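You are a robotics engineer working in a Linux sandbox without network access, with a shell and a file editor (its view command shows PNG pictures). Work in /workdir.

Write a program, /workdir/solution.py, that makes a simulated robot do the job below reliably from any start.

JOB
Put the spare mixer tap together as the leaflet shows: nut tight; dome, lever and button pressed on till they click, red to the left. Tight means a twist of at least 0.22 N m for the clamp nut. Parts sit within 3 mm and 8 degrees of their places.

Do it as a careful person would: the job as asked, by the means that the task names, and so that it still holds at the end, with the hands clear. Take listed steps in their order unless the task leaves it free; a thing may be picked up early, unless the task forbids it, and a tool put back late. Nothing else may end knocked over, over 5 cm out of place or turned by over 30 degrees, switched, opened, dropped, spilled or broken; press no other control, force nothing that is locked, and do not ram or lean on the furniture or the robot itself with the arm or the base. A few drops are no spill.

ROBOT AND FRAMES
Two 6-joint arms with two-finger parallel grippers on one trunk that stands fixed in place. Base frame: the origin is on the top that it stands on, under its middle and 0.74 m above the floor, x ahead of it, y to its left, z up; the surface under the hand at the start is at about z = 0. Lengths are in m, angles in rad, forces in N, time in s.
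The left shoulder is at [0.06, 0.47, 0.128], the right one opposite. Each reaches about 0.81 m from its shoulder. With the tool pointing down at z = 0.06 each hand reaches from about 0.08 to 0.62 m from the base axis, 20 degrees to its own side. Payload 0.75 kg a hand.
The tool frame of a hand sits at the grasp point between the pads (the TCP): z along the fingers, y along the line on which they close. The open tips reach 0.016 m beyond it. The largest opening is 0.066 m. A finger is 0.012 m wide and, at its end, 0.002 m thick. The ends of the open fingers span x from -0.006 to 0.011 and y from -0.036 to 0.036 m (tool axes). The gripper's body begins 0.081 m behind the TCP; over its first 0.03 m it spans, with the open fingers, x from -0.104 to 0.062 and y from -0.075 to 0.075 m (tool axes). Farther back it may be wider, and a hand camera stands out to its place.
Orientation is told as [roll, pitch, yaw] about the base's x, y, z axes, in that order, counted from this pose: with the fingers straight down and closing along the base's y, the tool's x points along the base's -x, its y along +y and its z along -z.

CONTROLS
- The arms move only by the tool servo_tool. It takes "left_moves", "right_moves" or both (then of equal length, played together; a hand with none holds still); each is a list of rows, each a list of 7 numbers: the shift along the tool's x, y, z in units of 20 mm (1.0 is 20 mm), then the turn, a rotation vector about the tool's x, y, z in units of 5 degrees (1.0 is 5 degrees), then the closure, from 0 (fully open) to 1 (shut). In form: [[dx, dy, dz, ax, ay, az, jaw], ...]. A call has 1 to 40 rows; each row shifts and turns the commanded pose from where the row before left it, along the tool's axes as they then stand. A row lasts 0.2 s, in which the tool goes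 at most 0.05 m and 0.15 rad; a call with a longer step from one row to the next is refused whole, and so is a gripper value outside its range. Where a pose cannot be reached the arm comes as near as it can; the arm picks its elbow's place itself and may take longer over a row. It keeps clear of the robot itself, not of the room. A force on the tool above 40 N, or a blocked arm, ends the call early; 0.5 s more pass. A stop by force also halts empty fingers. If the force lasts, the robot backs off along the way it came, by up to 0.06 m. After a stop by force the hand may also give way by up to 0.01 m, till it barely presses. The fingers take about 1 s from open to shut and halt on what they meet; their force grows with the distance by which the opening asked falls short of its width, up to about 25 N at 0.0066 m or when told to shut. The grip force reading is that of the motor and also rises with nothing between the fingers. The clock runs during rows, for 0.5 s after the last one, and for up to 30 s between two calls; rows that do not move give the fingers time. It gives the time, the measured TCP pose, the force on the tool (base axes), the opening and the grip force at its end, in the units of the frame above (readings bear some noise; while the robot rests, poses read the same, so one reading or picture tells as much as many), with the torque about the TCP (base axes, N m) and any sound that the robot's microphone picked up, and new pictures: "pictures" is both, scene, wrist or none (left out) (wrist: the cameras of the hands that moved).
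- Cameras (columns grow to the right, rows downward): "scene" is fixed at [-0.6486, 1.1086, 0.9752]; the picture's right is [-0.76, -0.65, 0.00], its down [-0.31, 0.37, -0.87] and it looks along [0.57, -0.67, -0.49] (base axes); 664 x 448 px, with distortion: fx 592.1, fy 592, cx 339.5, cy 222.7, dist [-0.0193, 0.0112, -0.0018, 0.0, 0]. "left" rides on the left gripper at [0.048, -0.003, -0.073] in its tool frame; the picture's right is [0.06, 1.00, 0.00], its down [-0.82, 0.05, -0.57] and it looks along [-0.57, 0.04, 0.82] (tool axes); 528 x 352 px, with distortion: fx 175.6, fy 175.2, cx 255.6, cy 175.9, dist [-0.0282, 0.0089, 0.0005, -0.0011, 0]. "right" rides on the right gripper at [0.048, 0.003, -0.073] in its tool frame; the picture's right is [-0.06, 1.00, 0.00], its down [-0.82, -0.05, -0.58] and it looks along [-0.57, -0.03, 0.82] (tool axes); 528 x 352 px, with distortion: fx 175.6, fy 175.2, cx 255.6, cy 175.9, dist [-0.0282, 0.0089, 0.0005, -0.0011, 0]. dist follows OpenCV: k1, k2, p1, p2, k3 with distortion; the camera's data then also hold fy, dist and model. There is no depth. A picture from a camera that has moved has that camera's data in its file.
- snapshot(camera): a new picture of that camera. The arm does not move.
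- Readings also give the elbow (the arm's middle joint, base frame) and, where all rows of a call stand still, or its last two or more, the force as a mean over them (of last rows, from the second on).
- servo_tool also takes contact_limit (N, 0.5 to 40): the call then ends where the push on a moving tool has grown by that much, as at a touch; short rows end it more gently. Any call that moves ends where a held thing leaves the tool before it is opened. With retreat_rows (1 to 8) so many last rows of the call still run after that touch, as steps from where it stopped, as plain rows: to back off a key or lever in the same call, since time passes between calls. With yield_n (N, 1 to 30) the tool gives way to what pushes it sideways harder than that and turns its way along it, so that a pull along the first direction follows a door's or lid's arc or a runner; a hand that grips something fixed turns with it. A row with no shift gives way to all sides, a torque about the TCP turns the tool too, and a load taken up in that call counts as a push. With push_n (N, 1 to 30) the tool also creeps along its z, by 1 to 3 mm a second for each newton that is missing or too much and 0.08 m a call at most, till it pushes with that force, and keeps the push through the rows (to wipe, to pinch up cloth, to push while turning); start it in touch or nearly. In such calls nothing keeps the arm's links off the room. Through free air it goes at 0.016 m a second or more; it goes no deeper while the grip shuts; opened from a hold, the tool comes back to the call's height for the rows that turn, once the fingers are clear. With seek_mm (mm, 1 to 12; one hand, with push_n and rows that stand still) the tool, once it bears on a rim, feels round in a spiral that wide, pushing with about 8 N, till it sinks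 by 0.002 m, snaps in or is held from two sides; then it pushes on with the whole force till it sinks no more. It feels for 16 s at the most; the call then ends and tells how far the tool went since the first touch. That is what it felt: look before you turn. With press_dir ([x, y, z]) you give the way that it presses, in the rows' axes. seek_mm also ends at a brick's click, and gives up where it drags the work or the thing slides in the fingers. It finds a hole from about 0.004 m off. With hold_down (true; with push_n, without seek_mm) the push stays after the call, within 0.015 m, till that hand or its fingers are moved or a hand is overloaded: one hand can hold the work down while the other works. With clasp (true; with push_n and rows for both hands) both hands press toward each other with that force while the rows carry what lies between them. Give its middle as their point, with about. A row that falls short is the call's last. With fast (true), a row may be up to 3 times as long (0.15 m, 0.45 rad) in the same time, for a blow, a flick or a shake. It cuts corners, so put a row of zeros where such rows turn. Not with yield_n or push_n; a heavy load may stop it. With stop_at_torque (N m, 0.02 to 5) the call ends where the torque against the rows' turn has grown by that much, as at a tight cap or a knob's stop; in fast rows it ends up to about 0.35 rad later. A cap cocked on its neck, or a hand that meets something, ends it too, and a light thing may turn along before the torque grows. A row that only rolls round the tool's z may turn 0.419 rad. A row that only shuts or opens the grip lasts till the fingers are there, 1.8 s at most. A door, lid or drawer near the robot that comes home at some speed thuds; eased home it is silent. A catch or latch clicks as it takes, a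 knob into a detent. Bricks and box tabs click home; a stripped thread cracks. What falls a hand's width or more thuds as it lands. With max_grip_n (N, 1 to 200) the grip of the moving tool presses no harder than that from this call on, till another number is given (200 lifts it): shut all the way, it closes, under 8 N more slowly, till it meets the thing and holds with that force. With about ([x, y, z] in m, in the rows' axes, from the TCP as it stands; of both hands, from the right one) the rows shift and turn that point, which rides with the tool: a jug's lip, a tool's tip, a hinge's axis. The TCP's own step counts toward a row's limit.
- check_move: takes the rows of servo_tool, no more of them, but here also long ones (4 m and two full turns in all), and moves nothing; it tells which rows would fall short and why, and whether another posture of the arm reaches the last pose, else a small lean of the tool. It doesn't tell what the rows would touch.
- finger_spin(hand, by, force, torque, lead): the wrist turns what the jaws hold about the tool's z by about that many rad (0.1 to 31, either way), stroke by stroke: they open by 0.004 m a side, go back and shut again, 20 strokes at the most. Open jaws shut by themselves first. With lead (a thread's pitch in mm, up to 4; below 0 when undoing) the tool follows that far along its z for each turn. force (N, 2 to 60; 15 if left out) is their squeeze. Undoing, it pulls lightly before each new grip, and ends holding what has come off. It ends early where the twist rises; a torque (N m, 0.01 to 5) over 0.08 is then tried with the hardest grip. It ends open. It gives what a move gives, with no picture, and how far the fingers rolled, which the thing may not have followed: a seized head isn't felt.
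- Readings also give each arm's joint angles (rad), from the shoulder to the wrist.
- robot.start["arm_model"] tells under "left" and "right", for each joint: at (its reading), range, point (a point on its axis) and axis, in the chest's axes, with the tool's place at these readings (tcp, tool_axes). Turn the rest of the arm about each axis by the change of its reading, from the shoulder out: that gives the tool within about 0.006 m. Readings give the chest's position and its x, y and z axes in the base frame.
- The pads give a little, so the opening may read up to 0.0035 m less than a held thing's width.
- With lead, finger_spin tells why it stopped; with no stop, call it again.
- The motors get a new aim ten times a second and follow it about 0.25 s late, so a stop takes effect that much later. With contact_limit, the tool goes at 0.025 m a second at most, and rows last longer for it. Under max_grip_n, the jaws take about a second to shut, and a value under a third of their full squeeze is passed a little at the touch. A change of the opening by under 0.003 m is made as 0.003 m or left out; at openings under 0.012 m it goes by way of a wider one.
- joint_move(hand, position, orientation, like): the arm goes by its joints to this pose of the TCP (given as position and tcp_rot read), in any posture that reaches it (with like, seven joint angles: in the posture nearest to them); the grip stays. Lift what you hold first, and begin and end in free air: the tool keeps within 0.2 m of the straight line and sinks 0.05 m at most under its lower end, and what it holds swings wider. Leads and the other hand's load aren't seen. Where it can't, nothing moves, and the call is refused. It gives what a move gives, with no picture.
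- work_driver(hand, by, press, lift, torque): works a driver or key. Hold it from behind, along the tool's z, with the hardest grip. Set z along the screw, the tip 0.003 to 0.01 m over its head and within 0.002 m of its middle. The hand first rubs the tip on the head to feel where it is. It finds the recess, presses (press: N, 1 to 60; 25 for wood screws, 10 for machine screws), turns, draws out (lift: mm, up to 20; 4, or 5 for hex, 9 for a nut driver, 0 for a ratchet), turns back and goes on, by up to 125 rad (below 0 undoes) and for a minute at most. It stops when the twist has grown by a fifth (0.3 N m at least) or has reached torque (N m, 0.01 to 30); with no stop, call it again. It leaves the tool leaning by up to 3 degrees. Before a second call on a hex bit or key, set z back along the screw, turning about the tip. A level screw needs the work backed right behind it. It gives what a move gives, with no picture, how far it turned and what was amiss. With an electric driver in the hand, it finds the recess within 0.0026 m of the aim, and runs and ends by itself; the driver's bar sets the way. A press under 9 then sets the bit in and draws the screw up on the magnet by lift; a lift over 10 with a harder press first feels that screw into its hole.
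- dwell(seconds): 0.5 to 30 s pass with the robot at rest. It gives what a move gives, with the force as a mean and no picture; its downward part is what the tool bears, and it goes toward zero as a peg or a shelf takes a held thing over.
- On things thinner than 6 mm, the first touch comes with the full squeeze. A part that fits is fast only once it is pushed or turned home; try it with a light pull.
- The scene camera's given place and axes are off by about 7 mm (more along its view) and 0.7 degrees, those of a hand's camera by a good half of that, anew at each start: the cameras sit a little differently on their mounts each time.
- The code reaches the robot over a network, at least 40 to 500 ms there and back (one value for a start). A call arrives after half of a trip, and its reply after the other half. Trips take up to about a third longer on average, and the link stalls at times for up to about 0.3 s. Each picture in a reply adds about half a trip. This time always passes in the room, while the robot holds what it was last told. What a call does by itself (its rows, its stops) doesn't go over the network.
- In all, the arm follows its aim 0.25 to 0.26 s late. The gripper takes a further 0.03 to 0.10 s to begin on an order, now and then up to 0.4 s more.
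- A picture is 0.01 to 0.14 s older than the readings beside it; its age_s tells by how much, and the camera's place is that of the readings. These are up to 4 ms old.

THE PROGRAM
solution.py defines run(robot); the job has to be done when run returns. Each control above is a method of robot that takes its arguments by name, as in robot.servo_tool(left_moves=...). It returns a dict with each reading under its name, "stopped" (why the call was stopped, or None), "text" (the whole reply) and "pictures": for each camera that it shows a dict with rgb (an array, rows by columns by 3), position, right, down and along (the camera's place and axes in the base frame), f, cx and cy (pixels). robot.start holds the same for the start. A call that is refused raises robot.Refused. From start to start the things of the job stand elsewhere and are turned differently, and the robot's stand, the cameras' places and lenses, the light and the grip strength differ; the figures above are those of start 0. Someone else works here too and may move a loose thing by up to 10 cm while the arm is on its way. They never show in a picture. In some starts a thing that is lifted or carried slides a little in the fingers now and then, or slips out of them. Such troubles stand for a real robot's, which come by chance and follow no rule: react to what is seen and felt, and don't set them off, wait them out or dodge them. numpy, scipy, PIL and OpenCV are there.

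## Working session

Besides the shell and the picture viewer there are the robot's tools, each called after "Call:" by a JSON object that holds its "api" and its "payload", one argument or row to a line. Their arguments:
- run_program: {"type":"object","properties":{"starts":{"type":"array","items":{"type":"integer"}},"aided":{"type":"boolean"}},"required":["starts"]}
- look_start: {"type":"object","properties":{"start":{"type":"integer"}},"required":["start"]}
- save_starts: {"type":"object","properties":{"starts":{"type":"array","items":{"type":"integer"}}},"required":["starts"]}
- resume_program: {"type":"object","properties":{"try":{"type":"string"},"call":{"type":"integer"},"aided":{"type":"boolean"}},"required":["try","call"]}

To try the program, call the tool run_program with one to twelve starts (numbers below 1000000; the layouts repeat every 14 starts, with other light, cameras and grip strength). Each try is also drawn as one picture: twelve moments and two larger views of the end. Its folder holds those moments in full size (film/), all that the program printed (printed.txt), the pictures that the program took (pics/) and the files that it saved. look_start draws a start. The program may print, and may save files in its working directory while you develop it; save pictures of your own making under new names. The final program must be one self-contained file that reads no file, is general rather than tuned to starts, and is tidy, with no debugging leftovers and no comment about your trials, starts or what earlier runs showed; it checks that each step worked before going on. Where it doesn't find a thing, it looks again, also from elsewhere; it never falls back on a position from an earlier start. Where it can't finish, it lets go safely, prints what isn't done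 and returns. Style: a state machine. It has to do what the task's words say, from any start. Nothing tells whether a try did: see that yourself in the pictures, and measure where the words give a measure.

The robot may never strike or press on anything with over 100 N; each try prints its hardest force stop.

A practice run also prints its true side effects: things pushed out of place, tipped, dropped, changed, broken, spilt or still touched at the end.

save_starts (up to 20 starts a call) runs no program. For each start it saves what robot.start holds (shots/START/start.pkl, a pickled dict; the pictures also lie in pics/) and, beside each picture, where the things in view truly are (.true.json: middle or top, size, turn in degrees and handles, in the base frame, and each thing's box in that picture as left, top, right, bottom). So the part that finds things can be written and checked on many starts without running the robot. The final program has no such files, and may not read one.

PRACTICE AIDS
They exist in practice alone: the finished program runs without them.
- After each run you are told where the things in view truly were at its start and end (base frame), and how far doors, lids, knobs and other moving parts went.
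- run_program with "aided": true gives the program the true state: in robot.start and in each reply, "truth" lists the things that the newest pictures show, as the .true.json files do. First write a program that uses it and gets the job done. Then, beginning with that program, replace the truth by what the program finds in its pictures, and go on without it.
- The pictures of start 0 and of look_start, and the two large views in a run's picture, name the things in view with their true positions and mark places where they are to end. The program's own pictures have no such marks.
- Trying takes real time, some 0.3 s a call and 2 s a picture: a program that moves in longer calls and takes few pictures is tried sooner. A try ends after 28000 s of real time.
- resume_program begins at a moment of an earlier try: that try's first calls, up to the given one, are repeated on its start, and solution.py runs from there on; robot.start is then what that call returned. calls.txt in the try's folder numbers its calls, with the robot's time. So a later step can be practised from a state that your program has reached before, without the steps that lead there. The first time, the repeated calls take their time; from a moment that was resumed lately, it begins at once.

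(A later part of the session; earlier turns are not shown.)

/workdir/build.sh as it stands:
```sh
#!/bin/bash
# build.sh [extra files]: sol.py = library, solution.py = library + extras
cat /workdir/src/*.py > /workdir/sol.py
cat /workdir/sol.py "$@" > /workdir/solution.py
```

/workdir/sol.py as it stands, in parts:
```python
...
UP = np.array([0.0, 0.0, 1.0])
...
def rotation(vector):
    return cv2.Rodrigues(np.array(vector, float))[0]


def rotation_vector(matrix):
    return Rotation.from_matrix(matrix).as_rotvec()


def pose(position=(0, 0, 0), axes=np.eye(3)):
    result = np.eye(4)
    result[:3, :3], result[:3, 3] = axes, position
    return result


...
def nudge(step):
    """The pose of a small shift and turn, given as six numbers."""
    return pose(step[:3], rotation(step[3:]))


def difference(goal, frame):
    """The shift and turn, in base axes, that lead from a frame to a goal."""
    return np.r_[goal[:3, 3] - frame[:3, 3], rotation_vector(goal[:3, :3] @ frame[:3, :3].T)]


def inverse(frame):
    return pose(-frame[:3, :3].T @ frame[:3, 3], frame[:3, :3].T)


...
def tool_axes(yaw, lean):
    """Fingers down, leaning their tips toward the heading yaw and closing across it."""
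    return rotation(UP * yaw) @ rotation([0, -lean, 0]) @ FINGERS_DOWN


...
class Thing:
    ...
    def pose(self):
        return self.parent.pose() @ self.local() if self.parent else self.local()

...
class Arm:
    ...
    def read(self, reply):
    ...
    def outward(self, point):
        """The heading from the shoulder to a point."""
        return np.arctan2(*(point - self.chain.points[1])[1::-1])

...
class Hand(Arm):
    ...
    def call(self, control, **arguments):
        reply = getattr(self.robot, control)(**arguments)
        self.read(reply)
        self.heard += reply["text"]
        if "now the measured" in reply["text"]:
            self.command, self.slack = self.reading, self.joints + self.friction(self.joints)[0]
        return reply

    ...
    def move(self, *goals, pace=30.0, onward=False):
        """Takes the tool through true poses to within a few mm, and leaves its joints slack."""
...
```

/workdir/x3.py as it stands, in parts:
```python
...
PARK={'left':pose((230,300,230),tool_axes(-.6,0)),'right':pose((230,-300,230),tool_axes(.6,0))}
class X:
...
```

```bash
cd /workdir && head -42 runs/015_start0/printed.txt | cut -c1-200
```

```text
0 t=0 look l {'tray': 0.93, 'body': 0.83} cam moved [ 2.65  8.01  1.35  0.68  0.89 -0.2 ]
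0 t=0 look r {'tray': 0.97, 'body': 0.85} cam moved [ 2.73 -3.97  7.44  0.82  3.1  -1.12]
3 t=7 look l {'tray': 0.91, 'body': 0.75} cam moved [-0.03 -1.83  0.04  0.38  0.42 -0.14]
ramp 1 13 dq [-3.16 -0.84  3.47  1.45 -2.66 -2.36] [-0.16  1.47 -0.61]
ramp 1 -13 dq [ 0.07  0.07 -2.38 -0.79  4.32 -0.8 ] [-0.39  0.12  0.61]
ramp 1 13 dq [-0.01 -0.49  0.93 -2.08 -3.41  0.38] [0.48 0.41 0.08]
ramp 1 -13 dq [ 0.03  0.61 -1.72  0.27  6.1  -1.04] [-0.86 -0.06  0.02]
ramp 1 0 dq [-0.01 -0.4  -0.24 -0.24 -2.35  1.03] [0.5  0.05 0.38]
ramp 6 13 dq [-0.75  0.83  2.81  3.98 -5.7  -0.43] [ 0.59 -0.37 -1.21]
ramp 6 -13 dq [ 0.09 -1.51  3.82 -0.01 -1.32  0.1 ] [-0.51 -0.05 -0.4 ]
ramp 6 13 dq [-0.09 -1.39  8.22 -1.76 -2.81 -0.71] [-1.06  0.4  -1.88]
ramp 6 -13 dq [ 2.49  0.86 -4.21 -2.47  6.41  2.84] [-0.43 -0.89  0.72]
ramp 6 0 dq [ 0.15 -1.09  1.89  0.08 -5.8  -0.81] [ 0.75 -0.1   0.17]
joints (0, 2, 4) rows 1
[[-0.0, -0.2, 1.8], [-0.8, -0.1, -0.2], [-0.8, 0.0, -0.6], [0.4, -0.0, 1.1], [0.4, 0.2, 1.0]] play [ 0.   -0.12  0.    0.17 -2.72  6.48] tilt [-0.45  0.01  0.1 ]
[[0.6, 0.2, -1.0], [-0.7, -0.4, -1.2], [0.6, -0.5, 3.0], [1.6, 0.1, 0.8], [1.1, 0.3, 0.1]] play [-0.57  1.14 -0.19  0.72 -7.52  1.23] tilt [-0.42 -0.03  0.17]
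[[1.3, 0.7, -1.9], [0.6, 0.4, -2.2], [-1.6, -0.2, -2.9], [-0.3, 0.3, 0.7], [0.9, 0.4, 0.9]] play [-0.2   1.14  8.9   0.25  3.63  1.23] tilt [-0.33  0.03 -0.06]
[[0.4, 0.2, 0.9], [-0.6, -0.3, -0.9], [-0.1, -0.1, 3.1], [0.0, 0.1, 1.5], [-0.2, 0.0, 1.1]] play [-0.55  3.04  8.9   0.36 -4.73  5.14] tilt [-0.1   0.32  0.03]
onward [-0.34  0.14 -1.39] [ 0.05  0.04 -0.  ]
joints (3, 2, 4) rows 1
[[-0.4, -0.2, -1.4], [-0.2, 0.1, 0.7], [0.5, 0.2, 0.3], [-0.8, 0.2, -1.2], [-1.4, 0.2, -1.4]] play [ 0.75 -2.27 -3.21 -0.5  -2.07 -1.31] tilt [ 0.29  0.39 -0.06]
[[-0.8, -0.8, -3.4], [1.5, -0.7, 4.0], [1.3, 0.9, 2.9], [-0.3, 0.0, -1.9], [-0.4, -0.0, -0.8]] play [  0.95  -0.3   -6.86  -1.6  -12.09  -3.43] tilt [ 0.21  0.21 -0.04]
[[-0.7, -0.4, -2.8], [1.0, -0.2, -2.6], [-1.3, 1.0, -0.9], [0.3, 0.4, 0.5], [1.5, 0.4, -0.3]] play [ 2.62 -0.3   1.07 -4.81 -4.1  -3.23] tilt [-0.08 -0.3  -0.1 ]
[[0.7, -1.3, -0.3], [-0.3, -0.2, -1.0], [-0.5, 0.4, -1.0], [-0.6, -0.0, -1.0], [-0.6, -0.1, -0.9]] play [ 2.44 -0.3   2.81 -5.6   3.33 -3.23] tilt [ 0.42 -0.45 -0.08]
onward [-0.23  0.33  0.21] [ 0.11 -0.06  0.02]
joints (0, 2, 4) rows 2
[[-0.9, -0.1, 0.4], [-0.4, -0.0, 0.4], [-0.4, -0.1, 0.1], [-0.3, 0.0, -0.3], [-0.2, 0.1, -0.0]] play [0.   0.91 0.   0.   0.   5.69] tilt [-0.09  0.17 -0.07]
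[[-0.2, -0.4, -2.0], [0.6, 0.2, 2.8], [1.5, -0.1, -1.1], [1.3, -0.2, -1.4], [1.3, -0.1, -1.6]] play [-0.18 -2.69  5.11 -0.2  -2.94 -3.95] tilt [-0.44 -0.12  0.17]
[[0.7, 0.6, -3.6], [-0.2, -0.1, -3.4], [-0.7, -0.0, -1.7], [-0.4, -0.3, 0.9], [0.7, -0.1, 0.7]] play [-0.38 -2.69 10.06 -0.2   7.85 -3.95] tilt [-0.36 -0.14  0.12]
[[-0.3, 0.4, 0.7], [-1.4, 0.0, -2.6], [-0.1, -0.3, -0.5], [-0.7, -0.3, 0.5], [-0.7, -0.2, -0.1]] play [-0.37 -9.06  5.68  0.18  7.36 -4.71] tilt [-0.28  0.06 -0.07]
onward [-1.91 -0.3  -1.36] [ 0.34  0.22 -0.  ]
joints (3, 2, 4) rows 2
[[-0.8, -0.2, 1.3], [-0.0, -0.1, -0.9], [-0.2, -0.0, -1.1], [0.2, -0.5, -1.0], [0.8, -0.4, -3.5]] play [ 0.   -2.4   5.54  0.44  5.63 -2.27] tilt [-0.33  0.17  0.02]
[[1.2, 0.2, -5.5], [-0.1, -0.3, 0.9], [-0.2, -0.3, -2.3], [-0.4, -0.1, 2.4], [-0.3, -0.0, 2.4]] play [-1.15 -8.41 -5.14  2.02 -3.34 -7.36] tilt [-0.12  0.37  0.  ]
[[0.1, -0.9, 0.4], [0.2, 0.9, 0.2], [-0.1, 0.1, -0.1], [-0.2, 0.2, -0.4], [-0.4, 0.1, -0.7]] play [-0.62 -8.19 -5.14 -1.49 -3.34 -7.8 ] tilt [0.22 0.25 0.06]
[[-0.7, -0.1, -0.7], [-1.1, -0.1, -0.8], [-0.7, 0.1, 0.3], [-0.6, 0.1, 0.2], [0.0, 0.1, 0.3]] play [-0.62 -7.27 -5.14 -1.49 -3.11  2.54] tilt [0.19 0.1  0.08]
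onward [-1.38  0.18 -0.18] [ 0.18  0.25 -0.02]
95 t=109 look l {'body': 0.93} cam moved [ 0.75 -1.37  0.05  0.22  0.32  0.14]
ratio 0 tip z 31.662269501586174 Jz [  -0.   -538.86 -298.27   -1.41   -6.24    0.  ]
18 dq [ 0.4   2.42 -2.37 -0.01 -0.05  0.4 ] d [ 0.45 -0.21 -0.6 ] F [-22.14  -0.28   0.7 ]
24 dq [ 0.48  2.89 -2.88 -0.01 -0.01  0.48] d [ 0.54 -0.26 -0.7 ] F [-13.73   0.32   4.  ]
30 dq [ 0.45  6.13 -8.88  0.06  6.75  0.39] d [ 0.53 -0.26 -0.68] F [-22.81   0.16   6.  ]
```

```bash
cd /workdir && cat > y.py <<'E'
def run2(robot):
    s=X(robot); s.H['right'].move(PARK['right']); h=s.H['left']; rng=np.random.default_rng(0); c=s.body.pose()[:3,3]
    def rt(e): return rotation(UP*-h.outward(h.pose()[:3,3]))@e[:3]
    R=tool_axes(h.outward(c),np.radians(10))
    h.move(pose(c+UP*170,R)); h.move(pose(c+UP*150,R),pace=8)
    def test(name,row,n=1,reps=10,alt=True,**k):
        out=[]
        for i in range(reps):
            r0=h.reading; sg=(-1)**i if alt else 1; h.call('servo_tool',left_moves=[[float(sg*v) for v in row]+[0.]]*n,**k); e=difference(h.reading,r0); out.append(np.r_[rt(e),rt(e[3:])*1e3])
        print(name); print(np.array(out).T[:3].round(1),'rot sd',np.array(out)[:,3:].std(0))
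    test('zero',[0]*6,3,4)
    test('0.01mm',[.0005,0,0,0,0,0])
    test('0.01mm x5',[.0005,0,0,0,0,0],5)
    test('0.3mm y',[0,.015,0,0,0,0])
    test('0.3mm y on',[0,.015,0,0,0,0],reps=16,alt=False)
    test('0.3mm x on',[.015,0,0,0,0,0],reps=16,alt=False)
    test('0.3mm z on',[0,0,.015,0,0,0],reps=16,alt=False)
    test('0.3mm -y on, contact',[0,-.015,0,0,0,0],reps=16,alt=False,contact_limit=40)
    test('roll',[0,0,0,0,0,.1])
E
./build.sh dev.py x3.py y.py && python3 -c "import solution"
```

```text
(no output)
```

Call:
{"api": "run_program", "payload": {
  "starts": [0],
  "aided": true
}}

```text
start 0: the program ran to its end; ended at 107 s after 111 calls; force stops 0; side effects: none; picture: runs/016_start0/film.png
truly, at the start (base frame, m): tap body middle [0.352, -0.004, 0.054], turned -153.0 degrees; base seal middle [0.241, 0.176, 0.014], turned -89.0 degrees; chrome plinth middle [0.249, -0.229, 0.009], turned -91.0 degrees; bearing ring middle [0.329, 0.177, 0.015], turned -89.0 degrees; swivel spout middle [0.36, 0.266, 0.033], turned -89.0 degrees; bearing ring middle [0.417, 0.179, 0.015], turned -89.0 degrees; tap cartridge middle [0.422, -0.32, 0.036], turned -91.0 degrees; clamp nut middle [0.337, -0.23, 0.012], turned -91.0 degrees; chrome dome middle [0.425, -0.232, 0.015], turned -91.0 degrees; tap lever middle [0.288, -0.318, 0.018], turned -91.0 degrees; index button middle [0.2, 0.373, 0.006], turned -87.0 degrees; green tray middle [0.328, 0.221, 0.013], turned -89.0 degrees; yellow tray middle [0.336, -0.274, 0.006], turned -91.0 degrees; tap leaflet middle [0.607, 0.014, 0.133], turned -90.0 degrees
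truly, at the end (base frame, m): tap body middle [0.352, -0.004, 0.054], turned -153.0 degrees; base seal middle [0.241, 0.176, 0.014], turned -89.0 degrees; chrome plinth middle [0.249, -0.229, 0.009], turned -91.0 degrees; bearing ring middle [0.329, 0.177, 0.015], turned -89.0 degrees; swivel spout middle [0.36, 0.266, 0.033], turned -89.0 degrees; bearing ring middle [0.417, 0.179, 0.015], turned -89.0 degrees; tap cartridge middle [0.422, -0.32, 0.036], turned -91.0 degrees; clamp nut middle [0.337, -0.23, 0.012], turned -91.0 degrees; chrome dome middle [0.425, -0.232, 0.015], turned -91.0 degrees; tap lever middle [0.288, -0.318, 0.018], turned -91.0 degrees; index button middle [0.2, 0.373, 0.006], turned -87.0 degrees; yellow tray middle [0.336, -0.274, 0.006], turned -91.0 degrees; tap leaflet middle [0.607, 0.014, 0.133], turned -90.0 degrees; green tray middle [0.328, 0.221, 0.013], turned -89.0 degrees; yellow tea towel middle [0.288, -0.587, 0.028], its own corners [[0.285, -0.63, 0.001], [0.256, -0.708, 0.001], [0.338, -0.592, 0.001], [0.334, -0.453, 0.001]], 19% lying open
0 t=0 look l {'tray': 0.93, 'body': 0.83} cam moved [ 2.65  8.01  1.35  0.68  0.89 -0.2 ]
0 t=0 look r {'tray': 0.97, 'body': 0.85} cam moved [ 2.73 -3.97  7.44  0.82  3.1  -1.12]
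zero
[[-0.1 -0.1 -0.1  0. ]
 [ 0.1  0.1 -0.   0. ]
 [ 0.   0.1  0.1  0.1]] rot sd [0.85 0.   0.17]
0.01mm
[[-0.1  0.   0.  -0.1  0.   0.   0.  -0.1  0.   0. ]
 [ 0.1  0.   0.  -0.1  0.   0.   0.   0.1  0.   0. ]
 [ 0.   0.1  0.1  0.3  0.   0.1  0.1  0.1  0.   0.1]] rot sd [0.29 0.3  0.66]
0.01mm x5
[[ 0.1 -0.1  0.   0.  -0.3  0.   0.  -0.1  0.3  0. ]
 [-0.1 -0.   0.   0.   0.2  0.   0.   0.1 -0.2  0. ]
 [ 0.1  0.1  0.2  0.1  0.3  0.1  0.2  0.1  0.4  0.1]] rot sd [0.  0.6 0. ]
0.3mm y
[[ 0.   0.   0.   0.   0.  -0.1  0.1  0.1 -0.1  0. ]
 [ 0.   0.   0.   0.   0.   0.1  0.1 -0.1 -0.   0. ]
 [ 0.   0.1  0.   0.1  0.   0.1  0.   0.   0.   0.1]] rot sd [0.63 0.6  0.13]
0.3mm y on
[[ 0.2  0.   0.   0.  -0.1  0.1  0.1  0.1  0.   0.1  0.1 -0.1  0.1  0.1 -0.  -0. ]
 [ 0.3  0.   0.   0.   0.1  0.1  1.3  0.   0.   0.1  0.3 -0.2 -0.1  1.5  0.1  0.1]
 [-0.2  0.   0.   0.   0.  -0.1  0.   0.1  0.2  0.1  0.1  0.2  0.2  0.3  0.   0. ]] rot sd [0.52 0.48 0.45]
0.3mm x on
[[-0.1 -0.5 -0.1  0.1 -0.6 -0.1 -0.1 -0.1 -0.1 -0.1 -0.2 -1.1  0.1  0.  -0.3 -0.1]
 [ 0.1  0.1  0.3  0.1 -0.2  0.1  0.1  0.1  0.3 -0.   0.1 -0.3  0.1  0.   0.2  0.1]
 [ 0.  -1.2  0.   0.  -2.  -0.1  0.  -0.1 -0.9 -0.3  0.  -3.   0.   0.  -0.8  0. ]] rot sd [0.42 1.97 0.83]
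0.3mm z on
[[-0.4 -0.1 -0.1 -0.1  0.   0.   0.4 -0.1 -0.1 -0.1  0.3  0.   0.4 -0.1 -0.1 -0.1]
 [-0.2  0.1  0.1  0.1  0.   0.   0.   0.1 -0.1  0.1  0.1  0.   0.   0.1 -0.1  0.1]
 [-1.9  0.   0.   0.1  0.1  0.1  0.1  0.   0.1  0.   0.   0.   0.   0.   0.  -0.1]] rot sd [0.24 0.77 0.05]
0.3mm -y on, contact
[[-0.1  0.  -0.1  0.  -0.  -0.3 -0.1 -0.   0.1 -0.1  0.1  0.1 -0.1  0.  -0.1  0.1]
 [ 0.1  0.  -0.1  0.  -0.6 -0.7 -0.  -0.8 -0.1 -0.1 -0.1  0.  -0.8  0.  -0.1 -0.1]
 [ 0.   0.   0.1  0.   0.1 -1.4 -0.1  0.   0.2  0.1  0.2  0.5  0.   0.1  0.2  0.1]] rot sd [0.48 0.48 0.49]
roll
[[-0.1  0.2  0.   0.   0.1  0.1  0.1 -0.1  0.1 -0.1]
 [-0.1 -0.1  0.  -0.1 -0.1 -0.1 -0.1 -0.1 -0.1 -0. ]
 [ 0.1  0.3  0.2  0.2  0.1  0.2  0.1  0.2  0.   0. ]] rot sd [0.88 0.6  1.33]
```

```bash
cd /workdir && head -22 runs/016_start0/printed.txt | cut -c1-200
```

```text
0 t=0 look l {'tray': 0.93, 'body': 0.83} cam moved [ 2.65  8.01  1.35  0.68  0.89 -0.2 ]
0 t=0 look r {'tray': 0.97, 'body': 0.85} cam moved [ 2.73 -3.97  7.44  0.82  3.1  -1.12]
zero
[[-0.1 -0.1 -0.1  0. ]
 [ 0.1  0.1 -0.   0. ]
 [ 0.   0.1  0.1  0.1]] rot sd [0.85 0.   0.17]
0.01mm
[[-0.1  0.   0.  -0.1  0.   0.   0.  -0.1  0.   0. ]
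 [ 0.1  0.   0.  -0.1  0.   0.   0.   0.1  0.   0. ]
 [ 0.   0.1  0.1  0.3  0.   0.1  0.1  0.1  0.   0.1]] rot sd [0.29 0.3  0.66]
0.01mm x5
[[ 0.1 -0.1  0.   0.  -0.3  0.   0.  -0.1  0.3  0. ]
 [-0.1 -0.   0.   0.   0.2  0.   0.   0.1 -0.2  0. ]
 [ 0.1  0.1  0.2  0.1  0.3  0.1  0.2  0.1  0.4  0.1]] rot sd [0.  0.6 0. ]
0.3mm y
[[ 0.   0.   0.   0.   0.  -0.1  0.1  0.1 -0.1  0. ]
 [ 0.   0.   0.   0.   0.   0.1  0.1 -0.1 -0.   0. ]
 [ 0.   0.1  0.   0.1  0.   0.1  0.   0.   0.   0.1]] rot sd [0.63 0.6  0.13]
0.3mm y on
[[ 0.2  0.   0.   0.  -0.1  0.1  0.1  0.1  0.   0.1  0.1 -0.1  0.1  0.1 -0.  -0. ]
 [ 0.3  0.   0.   0.   0.1  0.1  1.3  0.   0.   0.1  0.3 -0.2 -0.1  1.5  0.1  0.1]
 [-0.2  0.   0.   0.   0.  -0.1  0.   0.1  0.2  0.1  0.1  0.2  0.2  0.3  0.   0. ]] rot sd [0.52 0.48 0.45]
```

```bash
cd /workdir && cat > y.py <<'E'
def run2(robot):
    s=X(robot); s.H['right'].move(PARK['right']); h=s.H['left']; rng=np.random.default_rng(0); c=s.body.pose()[:3,3]
    R=tool_axes(h.outward(c),np.radians(10))
    def test(name,row,n=1,reps=10,pre=15,**k):
        h.move(pose(c+UP*175,R)); h.move(pose(c+UP*160,R),pace=8); out=[]; row=np.array(row,float)
        h.call('servo_tool',left_moves=[[*map(float,row*pre/3),0.]]*3); h.command=h.command@nudge(row*pre*[20,20,20,.08727,.08727,.08727]); r0=h.reading; q0=h.joints
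        for i in range(reps):
            r=h.call('servo_tool',left_moves=[[*map(float,row/n),0.]]*n,**k); h.command=h.command@nudge(row*[20,20,20,.08727,.08727,.08727]) if 'now the measured' not in r['text'] else h.command
            e=inverse(r0)@h.reading; out.append(np.r_[e[:3,3],rotation_vector(e[:3,:3])*1e3,(h.joints-q0)*1e3])
        out=np.array(out).T; print(name,'t',r['time_s'])
        for nm,v in zip('x y z rx ry rz q0 q1 q2 q3 q4 q5'.split(),out):
            if np.ptp(v)>(.35 if len(nm)==1 else 2.5): print(' %2s'%nm,' '.join('%.1f'%x for x in v))
    test('y 0.15',[0,.0075,0,0,0,0],reps=36,pre=30)
    test('z 0.15',[0,0,.0075,0,0,0],reps=30,pre=40)
    test('ry 0.05deg',[0,0,0,0,.01,0],reps=24,pre=30)
    test('rz 0.1deg',[0,0,0,0,0,.02],reps=16)
    test('y 0.3 x5 rows',[0,.015,0,0,0,0],5,reps=14)
    test('y 0.3 yield',[0,.015,0,0,0,0],reps=14,yield_n=30)
    test('y 0.3 fast',[0,.015,0,0,0,0],reps=14,fast=True)
    test('y 0.3 torque',[0,.015,0,0,0,0],reps=14,stop_at_torque=5)
E
./build.sh dev.py x3.py y.py && python3 -c "import solution"
```

```text
(no output)
```

Call:
{"api": "run_program", "payload": {
  "starts": [0],
  "aided": true
}}

```text
start 0: the program ran to its end; ended at 184 s after 187 calls; force stops 0; side effects: none; picture: runs/017_start0/film.png
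truly, at the start (base frame, m): tap body middle [0.352, -0.004, 0.054], turned -153.0 degrees; base seal middle [0.241, 0.176, 0.014], turned -89.0 degrees; chrome plinth middle [0.249, -0.229, 0.009], turned -91.0 degrees; bearing ring middle [0.329, 0.177, 0.015], turned -89.0 degrees; swivel spout middle [0.36, 0.266, 0.033], turned -89.0 degrees; bearing ring middle [0.417, 0.179, 0.015], turned -89.0 degrees; tap cartridge middle [0.422, -0.32, 0.036], turned -91.0 degrees; clamp nut middle [0.337, -0.23, 0.012], turned -91.0 degrees; chrome dome middle [0.425, -0.232, 0.015], turned -91.0 degrees; tap lever middle [0.288, -0.318, 0.018], turned -91.0 degrees; index button middle [0.2, 0.373, 0.006], turned -87.0 degrees; green tray middle [0.328, 0.221, 0.013], turned -89.0 degrees; yellow tray middle [0.336, -0.274, 0.006], turned -91.0 degrees; tap leaflet middle [0.607, 0.014, 0.133], turned -90.0 degrees
truly, at the end (base frame, m): tap body middle [0.352, -0.004, 0.054], turned -153.0 degrees; base seal middle [0.241, 0.176, 0.014], turned -89.0 degrees; chrome plinth middle [0.249, -0.229, 0.009], turned -91.0 degrees; bearing ring middle [0.329, 0.177, 0.015], turned -89.0 degrees; swivel spout middle [0.36, 0.266, 0.033], turned -89.0 degrees; bearing ring middle [0.417, 0.179, 0.015], turned -89.0 degrees; tap cartridge middle [0.422, -0.32, 0.036], turned -91.0 degrees; clamp nut middle [0.337, -0.23, 0.012], turned -91.0 degrees; chrome dome middle [0.425, -0.232, 0.015], turned -91.0 degrees; tap lever middle [0.288, -0.318, 0.018], turned -91.0 degrees; index button middle [0.2, 0.373, 0.006], turned -87.0 degrees; yellow tray middle [0.336, -0.274, 0.006], turned -91.0 degrees; tap leaflet middle [0.607, 0.014, 0.133], turned -90.0 degrees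; green tray middle [0.328, 0.221, 0.013], turned -89.0 degrees; yellow tea towel middle [0.288, -0.587, 0.028], its own corners [[0.285, -0.63, 0.001], [0.256, -0.708, 0.001], [0.338, -0.592, 0.001], [0.334, -0.453, 0.001]], 19% lying open
7.4 -27.3 -26.2 -26.1
y 0.3 x5 rows t 136.2
  x 0.0 0.1 -0.1 -0.1 -0.2 -0.1 -0.1 -0.4 -0.4 -0.4 -0.4 -0.2 -0.3 -0.3
  y 0.5 0.9 2.0 2.1 2.4 2.5 2.9 3.4 5.1 5.3 5.5 5.6 6.5 7.1
  z -0.1 0.2 -0.1 -0.4 -1.1 -1.1 -1.2 -1.4 -1.5 -1.7 -1.7 -1.6 -1.8 -2.1
 ry 0.0 0.0 -2.0 -2.0 -2.0 -2.0 -2.0 -4.0 -4.0 -4.0 -4.0 -4.0 -4.0 -5.0
 q0 -0.9 -1.6 -3.8 -4.0 -4.5 -4.8 -5.5 -6.4 -9.7 -10.0 -10.4 -10.6 -12.4 -13.5
 q1 -0.2 -0.4 -1.9 -2.0 -2.1 -2.3 -2.3 -3.4 -3.3 -3.3 -3.2 -4.2 -4.2 -5.1
 q2 0.1 1.4 3.3 2.4 0.2 0.6 0.3 1.4 0.9 0.4 0.2 2.6 1.8 2.5
 q4 0.2 -1.0 -3.4 -2.4 -0.2 -0.3 -0.0 -2.1 -1.7 -1.1 -1.0 -2.4 -1.7 -2.5
 q5 -1.0 -1.6 -3.8 -4.0 -4.6 -4.8 -5.5 -6.4 -9.8 -10.0 -10.5 -10.7 -12.5 -13.6
y 0.3 yield t 152.0
  y 0.1 0.1 1.1 1.1 1.1 1.4 1.5 2.7 2.7 3.0 3.0 3.4 3.9 4.3
  z -0.3 -0.5 -0.2 -0.2 -0.2 -0.3 -0.6 -1.0 -1.0 -1.0 -1.0 -0.9 -1.2 -1.5
 q0 -0.2 -0.2 -2.0 -2.0 -2.1 -2.6 -3.6 -5.0 -5.1 -5.6 -6.4 -7.1 -8.0 -8.7
 q1 -1.7 -1.6 -1.1 -1.1 -1.5 -1.8 -1.5 -3.8 -4.2 -4.6 -2.5 -5.1 -4.8 -4.0
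 q2 2.2 1.4 1.5 1.5 2.3 2.5 0.8 3.8 4.6 5.2 1.3 6.5 4.9 2.6
 q3 0.0 0.0 0.4 0.4 0.4 0.5 2.7 0.5 0.6 0.7 2.8 3.0 3.1 3.3
 q4 -2.5 -1.8 -2.4 -2.4 -2.8 -2.7 -1.4 -4.0 -4.4 -4.6 -0.8 -5.4 -4.2 -2.6
 q5 -0.1 -0.1 -2.0 -2.0 -2.1 -2.6 -3.8 -3.0 -3.1 -3.6 -4.6 -5.4 -6.2 -7.0
y 0.3 fast t 167.8
  x -0.1 -0.2 -0.3 -0.3 -0.4 -0.4 -0.7 -0.7 -1.1 -1.1 -1.2 -1.0 -1.0 -0.9
  y 0.3 0.4 0.6 0.8 1.2 1.3 2.6 2.9 3.1 3.1 3.4 4.9 4.9 5.0
  z -0.2 -0.4 -0.7 -0.8 -1.0 -1.2 -1.4 -1.5 -1.7 -2.0 -2.1 -2.2 -2.2 -2.2
 ry 0.0 -2.0 -2.0 -2.0 -4.0 -4.0 -4.0 -4.0 -6.0 -6.0 -6.0 -6.0 -6.0 -6.0
 q0 -0.6 -0.7 -1.2 -1.6 -2.6 -2.8 -4.7 -5.4 -5.7 -5.7 -6.3 -9.3 -9.3 -9.4
 q1 0.4 -1.3 -1.1 -0.9 -2.6 -2.6 -1.5 -1.5 -1.8 -1.7 -1.3 -2.4 -2.4 -2.8
 q2 -1.4 1.2 -0.2 -1.2 1.3 0.8 -1.9 -2.1 -2.4 -3.7 -4.7 -3.1 -3.1 -2.3
 q4 1.0 -1.9 -0.7 0.1 -2.8 -2.2 -0.7 -0.3 -1.8 -0.7 -0.1 -0.6 -0.6 -0.9
 q5 -0.6 -0.7 -1.2 -1.6 -2.7 -2.9 -2.8 -3.5 -3.7 -3.7 -4.3 -7.3 -7.3 -7.4
y 0.3 torque t 183.5
  y 0.0 0.1 1.3 1.4 1.5 1.7 1.9 2.3 3.8 3.9 3.9 3.8 3.8 4.1
  z -0.2 -0.3 -0.6 -0.8 -0.9 -0.9 -0.9 -1.2 -1.4 -1.6 -1.8 -1.9 -2.0 -2.1
 ry 0.0 0.0 0.0 -2.0 -2.0 -2.0 -2.0 -2.0 -2.0 -2.0 -4.0 -4.0 -4.0 -4.0
 q0 -0.0 -0.2 -2.5 -2.6 -2.8 -3.1 -3.6 -4.4 -7.2 -7.4 -7.4 -7.2 -7.2 -7.8
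 q1 0.1 0.4 0.1 -1.6 -1.8 -1.9 -2.3 -1.5 -2.2 -1.8 -3.8 -4.1 -4.0 -3.6
 q2 -0.8 -1.7 -2.2 0.4 0.4 0.7 1.3 -1.1 -0.6 -1.9 1.2 1.3 0.9 -0.2
 q4 0.7 1.3 2.1 -0.8 -0.6 -0.7 -1.0 0.6 0.8 1.7 -1.4 -1.2 -0.9 -0.2
 q5 -0.0 -0.2 -2.5 -1.6 -1.8 -2.1 -2.6 -3.4 -6.3 -6.4 -6.4 -6.3 -6.3 -6.8
```

```bash
cd /workdir && head -22 runs/017_start0/printed.txt | cut -c1-250
```

```text
0 t=0 look l {'tray': 0.93, 'body': 0.83} cam moved [ 2.65  8.01  1.35  0.68  0.89 -0.2 ]
0 t=0 look r {'tray': 0.97, 'body': 0.85} cam moved [ 2.73 -3.97  7.44  0.82  3.1  -1.12]
y 0.15 t 39.0
  x -0.1 -0.1 -0.1 -0.2 -0.2 -0.3 -0.4 -0.4 -0.5 -0.5 -0.5 -0.6 -0.6 -0.6 -0.8 -0.7 -0.6 -0.5 -0.5 -0.4 -0.5 -0.4 -0.5 -0.5 -0.7 -0.4 -0.4 -0.4 -0.4 -0.5 -0.5 -0.5 -0.5 -0.7 -0.8 -0.7
  y 1.4 1.5 1.8 1.8 1.6 1.6 1.7 1.7 1.9 1.9 1.9 2.0 2.0 2.1 2.2 2.3 2.3 2.4 2.4 2.6 2.6 2.7 2.8 2.8 2.8 2.8 3.0 3.1 3.2 3.3 3.3 3.4 3.4 4.0 4.1 4.2
  z -0.2 -0.4 -0.5 -0.7 -0.9 -1.1 -1.3 -1.3 -1.2 -1.3 -1.4 -1.5 -1.7 -1.8 -2.1 -2.0 -2.0 -1.9 -1.9 -1.9 -2.0 -2.1 -2.2 -2.3 -2.6 -2.3 -2.2 -2.3 -2.4 -2.5 -2.7 -2.7 -2.8 -2.9 -3.1 -3.0
 ry -2.0 -2.0 -2.0 -2.0 -2.0 -4.0 -4.0 -4.0 -4.0 -4.0 -4.0 -6.0 -6.0 -6.0 -6.0 -6.0 -6.0 -6.0 -6.0 -6.0 -6.0 -6.0 -6.0 -6.0 -6.0 -6.0 -6.0 -6.0 -6.0 -6.0 -6.0 -6.0 -6.0 -8.0 -8.0 -8.0
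 q0 -2.6 -2.9 -3.3 -3.5 -3.1 -3.1 -3.2 -3.2 -3.5 -3.5 -3.5 -3.7 -3.7 -4.0 -4.2 -4.3 -4.4 -4.5 -5.3 -4.8 -5.0 -5.9 -6.0 -6.0 -6.1 -6.1 -6.4 -6.7 -6.8 -7.0 -7.1 -7.2 -7.2 -7.9 -8.2 -8.3
 q1 -1.9 -2.0 -1.9 -1.5 -1.6 -3.6 -3.2 -3.2 -2.7 -2.6 -2.6 -4.4 -4.3 -4.4 -3.3 -3.8 -4.3 -4.8 -5.2 -5.4 -5.1 -5.5 -5.2 -5.2 -4.3 -5.6 -5.8 -6.0 -5.7 -5.3 -5.7 -5.4 -5.4 -6.9 -6.3 -6.8
 q2 2.9 2.4 1.9 0.6 -0.0 3.1 1.8 1.4 0.9 0.5 0.1 3.1 2.3 2.2 -0.7 0.5 1.2 2.4 3.2 3.5 2.6 3.0 2.2 1.8 -0.7 3.0 3.7 3.6 2.7 1.4 1.8 0.9 0.5 3.2 1.4 2.6
 q3 0.5 0.5 0.6 0.6 0.6 0.5 0.6 0.6 0.6 0.6 0.6 0.6 0.6 0.7 0.7 0.8 0.8 0.8 3.0 0.9 0.9 3.1 3.1 3.1 3.1 3.1 3.2 3.2 3.3 3.3 3.3 3.3 3.3 2.4 2.5 2.5
 q4 -3.0 -2.4 -2.0 -1.1 -0.4 -3.5 -2.6 -2.2 -2.2 -1.8 -1.5 -4.7 -4.0 -3.8 -2.0 -2.7 -3.0 -3.7 -4.1 -4.2 -3.6 -3.6 -3.0 -2.7 -1.0 -3.4 -3.9 -3.6 -3.1 -2.1 -2.1 -1.5 -1.2 -4.3 -3.1 -3.8
 q5 -2.6 -2.9 -3.3 -3.5 -3.1 -3.1 -3.2 -3.2 -3.6 -3.6 -3.6 -3.7 -3.7 -4.0 -4.2 -4.3 -4.4 -4.5 -5.6 -4.9 -5.0 -6.1 -6.3 -6.3 -6.4 -6.4 -6.7 -6.9 -7.1 -7.3 -7.4 -7.5 -7.5 -8.0 -8.4 -8.5
z 0.15 t 68.0
  x 0.0 -0.1 -0.1 -0.2 -0.2 -0.3 -0.3 -0.4 -0.6 -0.7 -0.7 -0.7 -0.8 -0.8 -0.7 -0.8 -0.8 -0.8 -0.8 -0.8 -0.8 -0.8 -0.8 -0.8 -0.7 -0.7 -0.8 -0.8 -0.8 -0.7
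  z 0.0 0.0 0.0 0.0 0.0 0.2 0.2 0.2 0.7 0.8 0.8 0.9 1.0 1.1 1.2 1.2 1.3 1.3 1.3 1.3 1.7 1.7 1.8 1.9 2.0 2.2 2.2 2.3 2.4 2.6
 ry 0.0 0.0 0.0 0.0 0.0 -2.0 -2.0 -2.0 -4.0 -4.0 -4.0 -4.0 -4.0 -4.0 -4.0 -4.0 -4.0 -4.0 -4.0 -4.0 -4.0 -4.0 -4.0 -4.0 -4.0 -4.0 -4.0 -4.0 -4.0 -4.0
 q2 0.0 -1.2 -1.3 -1.7 -1.7 1.3 1.3 0.9 3.1 3.1 3.1 3.5 2.2 2.6 3.0 2.5 2.9 2.9 2.9 2.9 3.7 3.3 3.7 4.0 4.9 5.7 4.4 4.8 5.2 6.8
 q4 0.0 0.5 0.5 0.7 0.7 -2.9 -2.9 -2.7 -6.8 -7.0 -7.0 -7.3 -6.8 -7.2 -7.5 -7.3 -7.7 -7.7 -7.7 -7.7 -8.8 -8.6 -8.9 -9.3 -9.9 -10.6 -10.0 -10.4 -10.8 -11.8
ry 0.05deg t 92.0
  x -0.7 -1.1 -1.0 -1.1 -1.1 -1.1 -1.2 -1.3 -1.1 -1.1 -1.3 -1.3 -1.3 -0.9 -0.9 -1.0 -0.9 -0.9 -0.8 -0.8 -0.9 -0.5 -1.1 -1.3
  y 0.0 -0.0 -0.1 -0.2 -0.2 -0.2 -0.2 -0.3 -0.2 -0.4 -0.3 -0.3 -0.3 -1.2 -0.9 -1.0 -1.0 -1.0 -0.9 -0.9 -0.9 -0.9 -0.9 -0.8
```

```bash
cd /workdir && sed -n '21,38p' runs/017_start0/printed.txt | cut -c1-200
python3 - <<'E'
s=open('/workdir/y.py').read()
s=s.replace("def test(name,row,n=1,reps=10,pre=15,**k):","def test(name,row,n=1,reps=10,pre=15,wig=None,**k):")
s=s.replace("left_moves=[[*map(float,row/n),0.]]*n,**k)","left_moves=[[*map(float,row/n),0.]]*n+([[0,0,0,0,0,w,0] for w in wig] if wig else []),**k)")
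s=s[:s.index("    test('y 0.15'")]+'''    test('y 0.3 wiggle',[0,.015,0,0,0,0],reps=20,wig=(.6,-.6))
    test('z 0.3 wiggle',[0,0,.015,0,0,0],reps=20,wig=(.6,-.6))
    test('z 0.3',[0,0,.015,0,0,0],reps=20)
    test('y 1',[0,.05,0,0,0,0],reps=20,pre=6)
    test('y 2',[0,-.1,0,0,0,0],reps=14,pre=3)
'''
open('/workdir/y.py','w').write(s)
E
./build.sh dev.py x3.py y.py && python3 -c "import solution"
```

```text
  x -0.7 -1.1 -1.0 -1.1 -1.1 -1.1 -1.2 -1.3 -1.1 -1.1 -1.3 -1.3 -1.3 -0.9 -0.9 -1.0 -0.9 -0.9 -0.8 -0.8 -0.9 -0.5 -1.1 -1.3
  y 0.0 -0.0 -0.1 -0.2 -0.2 -0.2 -0.2 -0.3 -0.2 -0.4 -0.3 -0.3 -0.3 -1.2 -0.9 -1.0 -1.0 -1.0 -0.9 -0.9 -0.9 -0.9 -0.9 -0.8
  z -1.5 -1.3 -1.4 -1.5 -1.5 -1.5 -1.5 -1.4 -1.0 -0.9 -1.0 -1.0 -0.9 -1.7 -1.6 -1.5 -1.4 -1.2 -1.1 -1.0 -1.0 -1.0 -1.4 -1.5
 rx 0.0 0.0 0.0 0.0 0.0 0.0 0.0 0.0 0.0 0.0 0.0 -2.0 -2.0 3.0 2.0 2.0 2.0 2.0 2.0 2.0 2.0 1.0 1.0 1.0
 ry 0.0 8.0 9.0 8.0 8.0 8.0 8.0 8.0 9.0 9.0 9.0 9.0 9.0 16.0 16.0 16.0 16.0 16.0 18.0 18.0 16.0 25.0 25.0 25.0
 q1 2.9 14.3 15.2 14.6 14.6 14.6 15.1 15.5 15.9 16.0 16.9 16.9 16.9 22.4 22.5 22.9 22.8 22.7 24.4 24.6 22.9 30.8 34.7 35.6
 q2 -10.5 -31.2 -33.2 -32.4 -32.4 -32.4 -33.3 -33.7 -33.1 -33.0 -34.9 -35.0 -34.5 -47.5 -47.2 -47.6 -47.2 -46.2 -49.2 -49.3 -46.3 -61.0 -69.6 -71.5
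 q3 0.0 0.2 0.2 0.1 0.1 0.1 0.1 0.1 0.2 0.1 0.1 -2.0 -2.0 3.2 2.2 2.2 2.2 2.2 2.3 2.3 2.2 1.4 1.4 1.4
 q4 7.6 24.9 27.0 25.8 25.8 25.8 26.2 26.2 26.2 26.0 27.0 27.1 26.7 41.0 40.7 40.7 40.3 39.5 42.8 42.6 39.4 55.2 59.9 60.9
rz 0.1deg t 109.2
  x 0.1 -0.0 0.1 -0.0 0.0 -0.2 -0.2 -0.1 -0.0 0.1 0.1 0.3 0.4 0.3 0.1 0.0
  y -0.1 -0.2 -0.2 -0.2 -0.3 -0.2 -0.2 -0.1 -0.2 -0.1 -0.5 -0.2 -0.1 -0.2 -0.2 -0.3
  z -0.0 -0.1 -0.1 -0.3 -0.3 -0.4 -0.4 -0.3 -0.3 0.7 1.0 1.1 1.0 0.8 0.6 0.4
 rx 0.0 0.0 -0.7 -0.7 -0.3 -0.2 -0.2 -0.2 0.1 0.1 1.3 0.5 0.5 0.5 -1.5 -1.5
 rz 0.0 0.0 11.8 11.8 13.7 13.7 13.7 13.7 15.7 15.7 21.6 27.4 27.4 27.4 27.4 27.4
 q1 -0.3 -0.0 -0.6 -0.1 -0.4 -1.4 -1.4 -1.9 -2.2 -0.3 -0.3 -2.3 -2.7 -2.2 -2.7 -2.2
 q2 0.5 -0.3 0.8 -0.8 -0.3 1.5 1.5 2.6 3.1 2.8 3.9 7.9 8.6 6.7 7.1 5.5
 q3 -0.0 -0.1 -0.8 -0.8 -0.4 -0.3 -0.3 -0.3 0.1 0.1 1.2 0.5 0.5 0.5 -1.7 -1.7
```

Call:
{"api": "run_program", "payload": {
  "starts": [0],
  "aided": true
}}

```text
start 0: the program ran to its end; ended at 121 s after 110 calls; force stops 0; side effects: none; picture: runs/018_start0/film.png
truly, at the start (base frame, m): tap body middle [0.352, -0.004, 0.054], turned -153.0 degrees; base seal middle [0.241, 0.176, 0.014], turned -89.0 degrees; chrome plinth middle [0.249, -0.229, 0.009], turned -91.0 degrees; bearing ring middle [0.329, 0.177, 0.015], turned -89.0 degrees; swivel spout middle [0.36, 0.266, 0.033], turned -89.0 degrees; bearing ring middle [0.417, 0.179, 0.015], turned -89.0 degrees; tap cartridge middle [0.422, -0.32, 0.036], turned -91.0 degrees; clamp nut middle [0.337, -0.23, 0.012], turned -91.0 degrees; chrome dome middle [0.425, -0.232, 0.015], turned -91.0 degrees; tap lever middle [0.288, -0.318, 0.018], turned -91.0 degrees; index button middle [0.2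, 0.373, 0.006], turned -87.0 degrees; green tray middle [0.328, 0.221, 0.013], turned -89.0 degrees; yellow tray middle [0.336, -0.274, 0.006], turned -91.0 degrees; tap leaflet middle [0.607, 0.014, 0.133], turned -90.0 degrees
truly, at the end (base frame, m): tap body middle [0.352, -0.004, 0.054], turned -153.0 degrees; base seal middle [0.241, 0.176, 0.014], turned -89.0 degrees; chrome plinth middle [0.249, -0.229, 0.009], turned -91.0 degrees; bearing ring middle [0.329, 0.177, 0.015], turned -89.0 degrees; swivel spout middle [0.36, 0.266, 0.033], turned -89.0 degrees; bearing ring middle [0.417, 0.179, 0.015], turned -89.0 degrees; tap cartridge middle [0.422, -0.32, 0.036], turned -91.0 degrees; clamp nut middle [0.337, -0.23, 0.012], turned -91.0 degrees; chrome dome middle [0.425, -0.232, 0.015], turned -91.0 degrees; tap lever middle [0.288, -0.318, 0.018], turned -91.0 degrees; index button middle [0.2, 0.373, 0.006], turned -87.0 degrees; yellow tray middle [0.336, -0.274, 0.006], turned -91.0 degrees; tap leaflet middle [0.607, 0.014, 0.133], turned -90.0 degrees; green tray middle [0.328, 0.221, 0.013], turned -89.0 degrees; yellow tea towel middle [0.288, -0.587, 0.028], its own corners [[0.285, -0.63, 0.001], [0.256, -0.708, 0.001], [0.338, -0.592, 0.001], [0.334, -0.453, 0.001]], 19% lying open
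.9 -8.7 -7.5 -8.6 -3.6 -8.8 -5.6 -8.0 -2.9
z 0.3 t 83.7
  x -0.0 0.2 0.2 0.2 0.1 -0.8 -0.7 -0.7 -0.5 -0.3 -0.3 -0.3 -0.2 -0.2 -0.8 -0.8 -1.0 -1.0 -0.9 -1.4
  y 0.5 0.4 0.4 0.4 0.3 -0.1 -0.0 -0.0 -0.0 0.1 0.1 -0.0 -0.0 -0.0 -0.0 -0.0 -0.0 -0.0 -0.0 -0.0
  z 0.8 1.0 1.1 1.1 1.1 1.2 1.4 1.6 1.6 1.6 1.7 1.7 1.8 1.8 1.9 2.0 2.1 2.3 2.4 2.6
 ry 0.0 0.0 0.0 0.0 0.0 -4.0 -4.0 -4.0 -4.0 -4.0 -2.0 -4.0 -4.0 -4.0 -5.0 -5.0 -7.0 -7.0 -7.0 -9.0
 q2 1.6 3.6 4.5 4.5 3.7 2.3 3.8 4.6 6.2 7.7 4.3 8.6 9.0 9.0 5.6 6.0 8.2 9.0 9.4 9.1
 q3 0.2 0.2 0.1 0.1 0.1 -0.1 -2.2 -2.2 -2.3 -2.2 -2.2 -2.2 -2.2 -2.2 -2.3 -2.3 -2.1 -2.1 -2.1 -2.3
 q4 -2.2 -3.5 -4.0 -4.0 -3.7 -7.2 -8.2 -8.9 -9.8 -10.4 -7.0 -11.0 -11.3 -11.3 -11.0 -11.3 -14.7 -15.4 -15.7 -17.9
y 1 t 104.7
  x -0.1 -0.5 -0.7 -0.7 -0.7 -0.4 -0.4 -0.6 -0.4 -0.4 -0.2 -0.3 -0.4 -0.3 -0.4 -0.5 -0.4 -0.5 -0.4 -0.5
  y 1.0 2.8 3.3 4.9 5.1 6.9 7.5 8.1 10.0 10.6 12.0 12.3 13.6 15.2 15.4 15.8 17.3 17.4 18.8 19.3
  z -0.3 -1.6 -1.8 -2.0 -1.9 -1.6 -1.7 -1.4 -1.6 -1.7 -1.7 -1.7 -1.7 -1.8 -1.9 -1.9 -2.1 -2.2 -2.2 -2.4
 ry 0.0 -2.0 -2.0 -2.0 -2.0 -2.0 -2.0 -2.0 -2.0 -2.0 -2.0 -2.0 -2.0 -2.0 -2.0 -2.0 -4.0 -4.0 -4.0 -4.0
 q0 -2.0 -5.4 -6.3 -9.3 -9.7 -13.1 -14.2 -15.5 -19.0 -20.1 -22.8 -23.4 -26.0 -29.0 -29.4 -30.2 -33.0 -33.2 -35.9 -36.8
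 q1 0.3 -0.4 0.6 0.3 0.3 -1.2 -1.2 0.2 -1.1 -1.0 -1.9 -1.5 -0.7 -0.9 -0.7 -0.0 -2.6 -2.2 -2.3 -1.9
 q2 -1.6 -4.7 -7.1 -7.2 -7.0 -3.2 -3.7 -5.2 -3.5 -4.1 -2.1 -2.8 -4.6 -4.5 -5.1 -6.4 -2.4 -3.3 -3.2 -4.5
 q3 0.4 1.0 1.2 1.8 1.9 2.4 2.6 3.0 3.7 3.9 4.5 4.6 5.1 5.7 5.8 5.9 6.5 6.6 7.1 7.3
 q4 1.2 3.1 4.5 4.9 4.6 2.5 2.9 2.9 2.6 3.0 2.0 2.3 3.2 3.4 3.9 4.4 0.9 1.5 1.5 2.4
 q5 -2.0 -5.4 -6.3 -9.3 -9.8 -12.2 -13.3 -15.6 -19.1 -20.2 -22.9 -23.5 -26.1 -29.1 -29.5 -30.3 -33.2 -33.4 -36.1 -37.0
y 2 t 121.0
  x -0.4 -0.2 -0.5 -0.7 -1.0 -0.9 -1.0 -0.8 -1.0 -0.9 -0.9 -1.0 -0.9 -0.9
  y -2.8 -4.4 -6.6 -9.0 -10.3 -12.8 -14.9 -16.8 -18.8 -21.3 -23.7 -25.6 -26.9 -28.8
  z -1.0 -1.3 -1.4 -2.4 -2.6 -2.8 -2.8 -2.9 -3.2 -3.5 -3.5 -4.0 -4.4 -4.6
 ry 0.0 -2.0 -2.0 -4.0 -3.0 -3.0 -3.0 -5.0 -5.0 -5.0 -5.0 -7.0 -7.0 -7.0
 q0 5.4 7.7 11.9 16.4 18.8 23.6 27.7 31.3 35.1 39.9 44.5 48.1 50.8 54.3
 q1 2.0 -1.2 0.8 -0.9 2.0 2.0 2.9 0.3 1.9 2.2 2.6 1.4 1.4 1.9
 q2 -7.2 -1.9 -6.1 -6.2 -12.2 -12.8 -14.4 -9.9 -13.8 -15.2 -15.9 -15.2 -16.3 -17.7
 q3 -1.0 0.5 -0.3 -1.1 -1.7 -2.6 -3.4 -4.2 -5.0 -5.9 -6.8 -7.5 -8.4 -9.1
 q4 5.2 1.1 3.3 3.2 7.2 7.9 8.7 4.8 7.1 8.3 8.7 7.2 8.3 9.4
 q5 5.4 7.5 11.7 15.2 18.6 23.4 27.5 31.2 35.0 39.8 44.4 47.0 51.7 55.2
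```

```bash
cd /workdir && grep -v '^ q[1345]' runs/018_start0/printed.txt | head -24| cut -c1-200
```

```text
0 t=0 look l {'tray': 0.93, 'body': 0.83} cam moved [ 2.65  8.01  1.35  0.68  0.89 -0.2 ]
0 t=0 look r {'tray': 0.97, 'body': 0.85} cam moved [ 2.73 -3.97  7.44  0.82  3.1  -1.12]
y 0.3 wiggle t 34.4
  x -0.1 -0.3 -0.3 -0.2 -0.3 -0.3 -0.4 -0.3 -0.1 0.1 0.1 0.3 0.3 0.2 0.0 -0.1 0.1 0.1 0.2 0.2
  y 1.5 1.7 1.7 2.1 2.3 2.5 2.6 2.6 3.2 3.1 3.5 3.6 4.7 5.0 5.7 6.2 6.2 6.3 6.4 6.4
  z -0.1 -0.2 -0.2 -0.5 -0.9 -1.4 -1.6 -1.6 -1.3 -1.0 -1.0 -1.2 -1.5 -1.7 -1.9 -2.1 -1.6 -1.6 -1.4 -1.6
 rx -1.1 -1.1 -0.3 -2.6 -1.7 -0.7 -0.1 -2.1 -1.4 -0.5 -1.1 -0.1 -0.5 -0.5 -0.1 -0.7 -0.3 -0.3 -1.4 -0.3
 ry -0.0 -2.0 -2.0 -2.0 -2.1 -2.0 -4.0 -4.0 -2.0 -2.0 -2.0 -2.0 -2.0 -2.0 -2.0 -4.0 -4.0 -2.0 -4.0 -4.0
 rz 4.9 4.9 8.8 2.0 11.8 6.9 9.8 9.8 2.9 7.8 4.9 9.8 7.8 7.8 4.9 6.9 8.8 8.8 2.9 8.8
 q0 -2.4 -2.9 -3.2 -3.1 -3.7 -4.4 -4.8 -4.2 -5.5 -5.8 -6.2 -6.8 -8.8 -9.4 -10.7 -11.5 -11.8 -11.8 -11.7 -12.1
 q2 -1.0 0.6 0.7 0.7 -0.4 -1.4 1.3 2.1 0.5 3.0 3.1 4.3 4.3 2.8 0.3 2.5 5.3 2.2 7.1 6.4
z 0.3 wiggle t 63.1
  x 0.6 0.1 0.2 0.3 0.1 1.2 0.6 0.5 0.4 0.4 0.4 0.5 0.3 0.2 0.2 0.2 0.2 -0.1 -0.3 0.5
  y 0.2 0.1 0.1 0.0 0.0 -0.0 0.2 0.1 0.2 0.2 0.2 0.1 0.3 0.3 0.3 0.5 0.4 0.4 0.5 0.4
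  z 1.7 2.0 2.0 2.1 2.9 2.8 3.2 2.9 2.7 2.5 2.4 2.8 3.6 3.4 3.4 3.4 3.5 3.7 3.9 5.5
 rx 0.8 0.4 1.0 0.8 -0.0 0.4 -0.0 0.4 0.4 0.6 0.6 1.6 0.6 0.4 0.6 -0.4 0.6 0.0 0.4 -1.4
 ry 4.0 -0.0 -0.0 -0.0 -0.0 4.0 -0.0 1.0 1.0 -0.0 -0.0 -0.0 -0.0 -2.0 -2.0 -1.0 -1.0 -1.0 -3.0 -2.0
 rz 8.8 6.9 9.8 8.8 4.9 6.9 4.9 6.9 6.9 7.8 7.8 2.9 7.8 6.8 7.8 2.9 7.8 4.9 6.8 2.9
 q2 1.8 5.4 6.2 7.1 6.8 9.3 12.7 9.0 7.7 8.9 8.5 10.5 10.2 12.5 12.5 10.4 11.3 8.4 11.3 19.4
z 0.3 t 83.7
  x -0.0 0.2 0.2 0.2 0.1 -0.8 -0.7 -0.7 -0.5 -0.3 -0.3 -0.3 -0.2 -0.2 -0.8 -0.8 -1.0 -1.0 -0.9 -1.4
  y 0.5 0.4 0.4 0.4 0.3 -0.1 -0.0 -0.0 -0.0 0.1 0.1 -0.0 -0.0 -0.0 -0.0 -0.0 -0.0 -0.0 -0.0 -0.0
  z 0.8 1.0 1.1 1.1 1.1 1.2 1.4 1.6 1.6 1.6 1.7 1.7 1.8 1.8 1.9 2.0 2.1 2.3 2.4 2.6
 ry 0.0 0.0 0.0 0.0 0.0 -4.0 -4.0 -4.0 -4.0 -4.0 -2.0 -4.0 -4.0 -4.0 -5.0 -5.0 -7.0 -7.0 -7.0 -9.0
```

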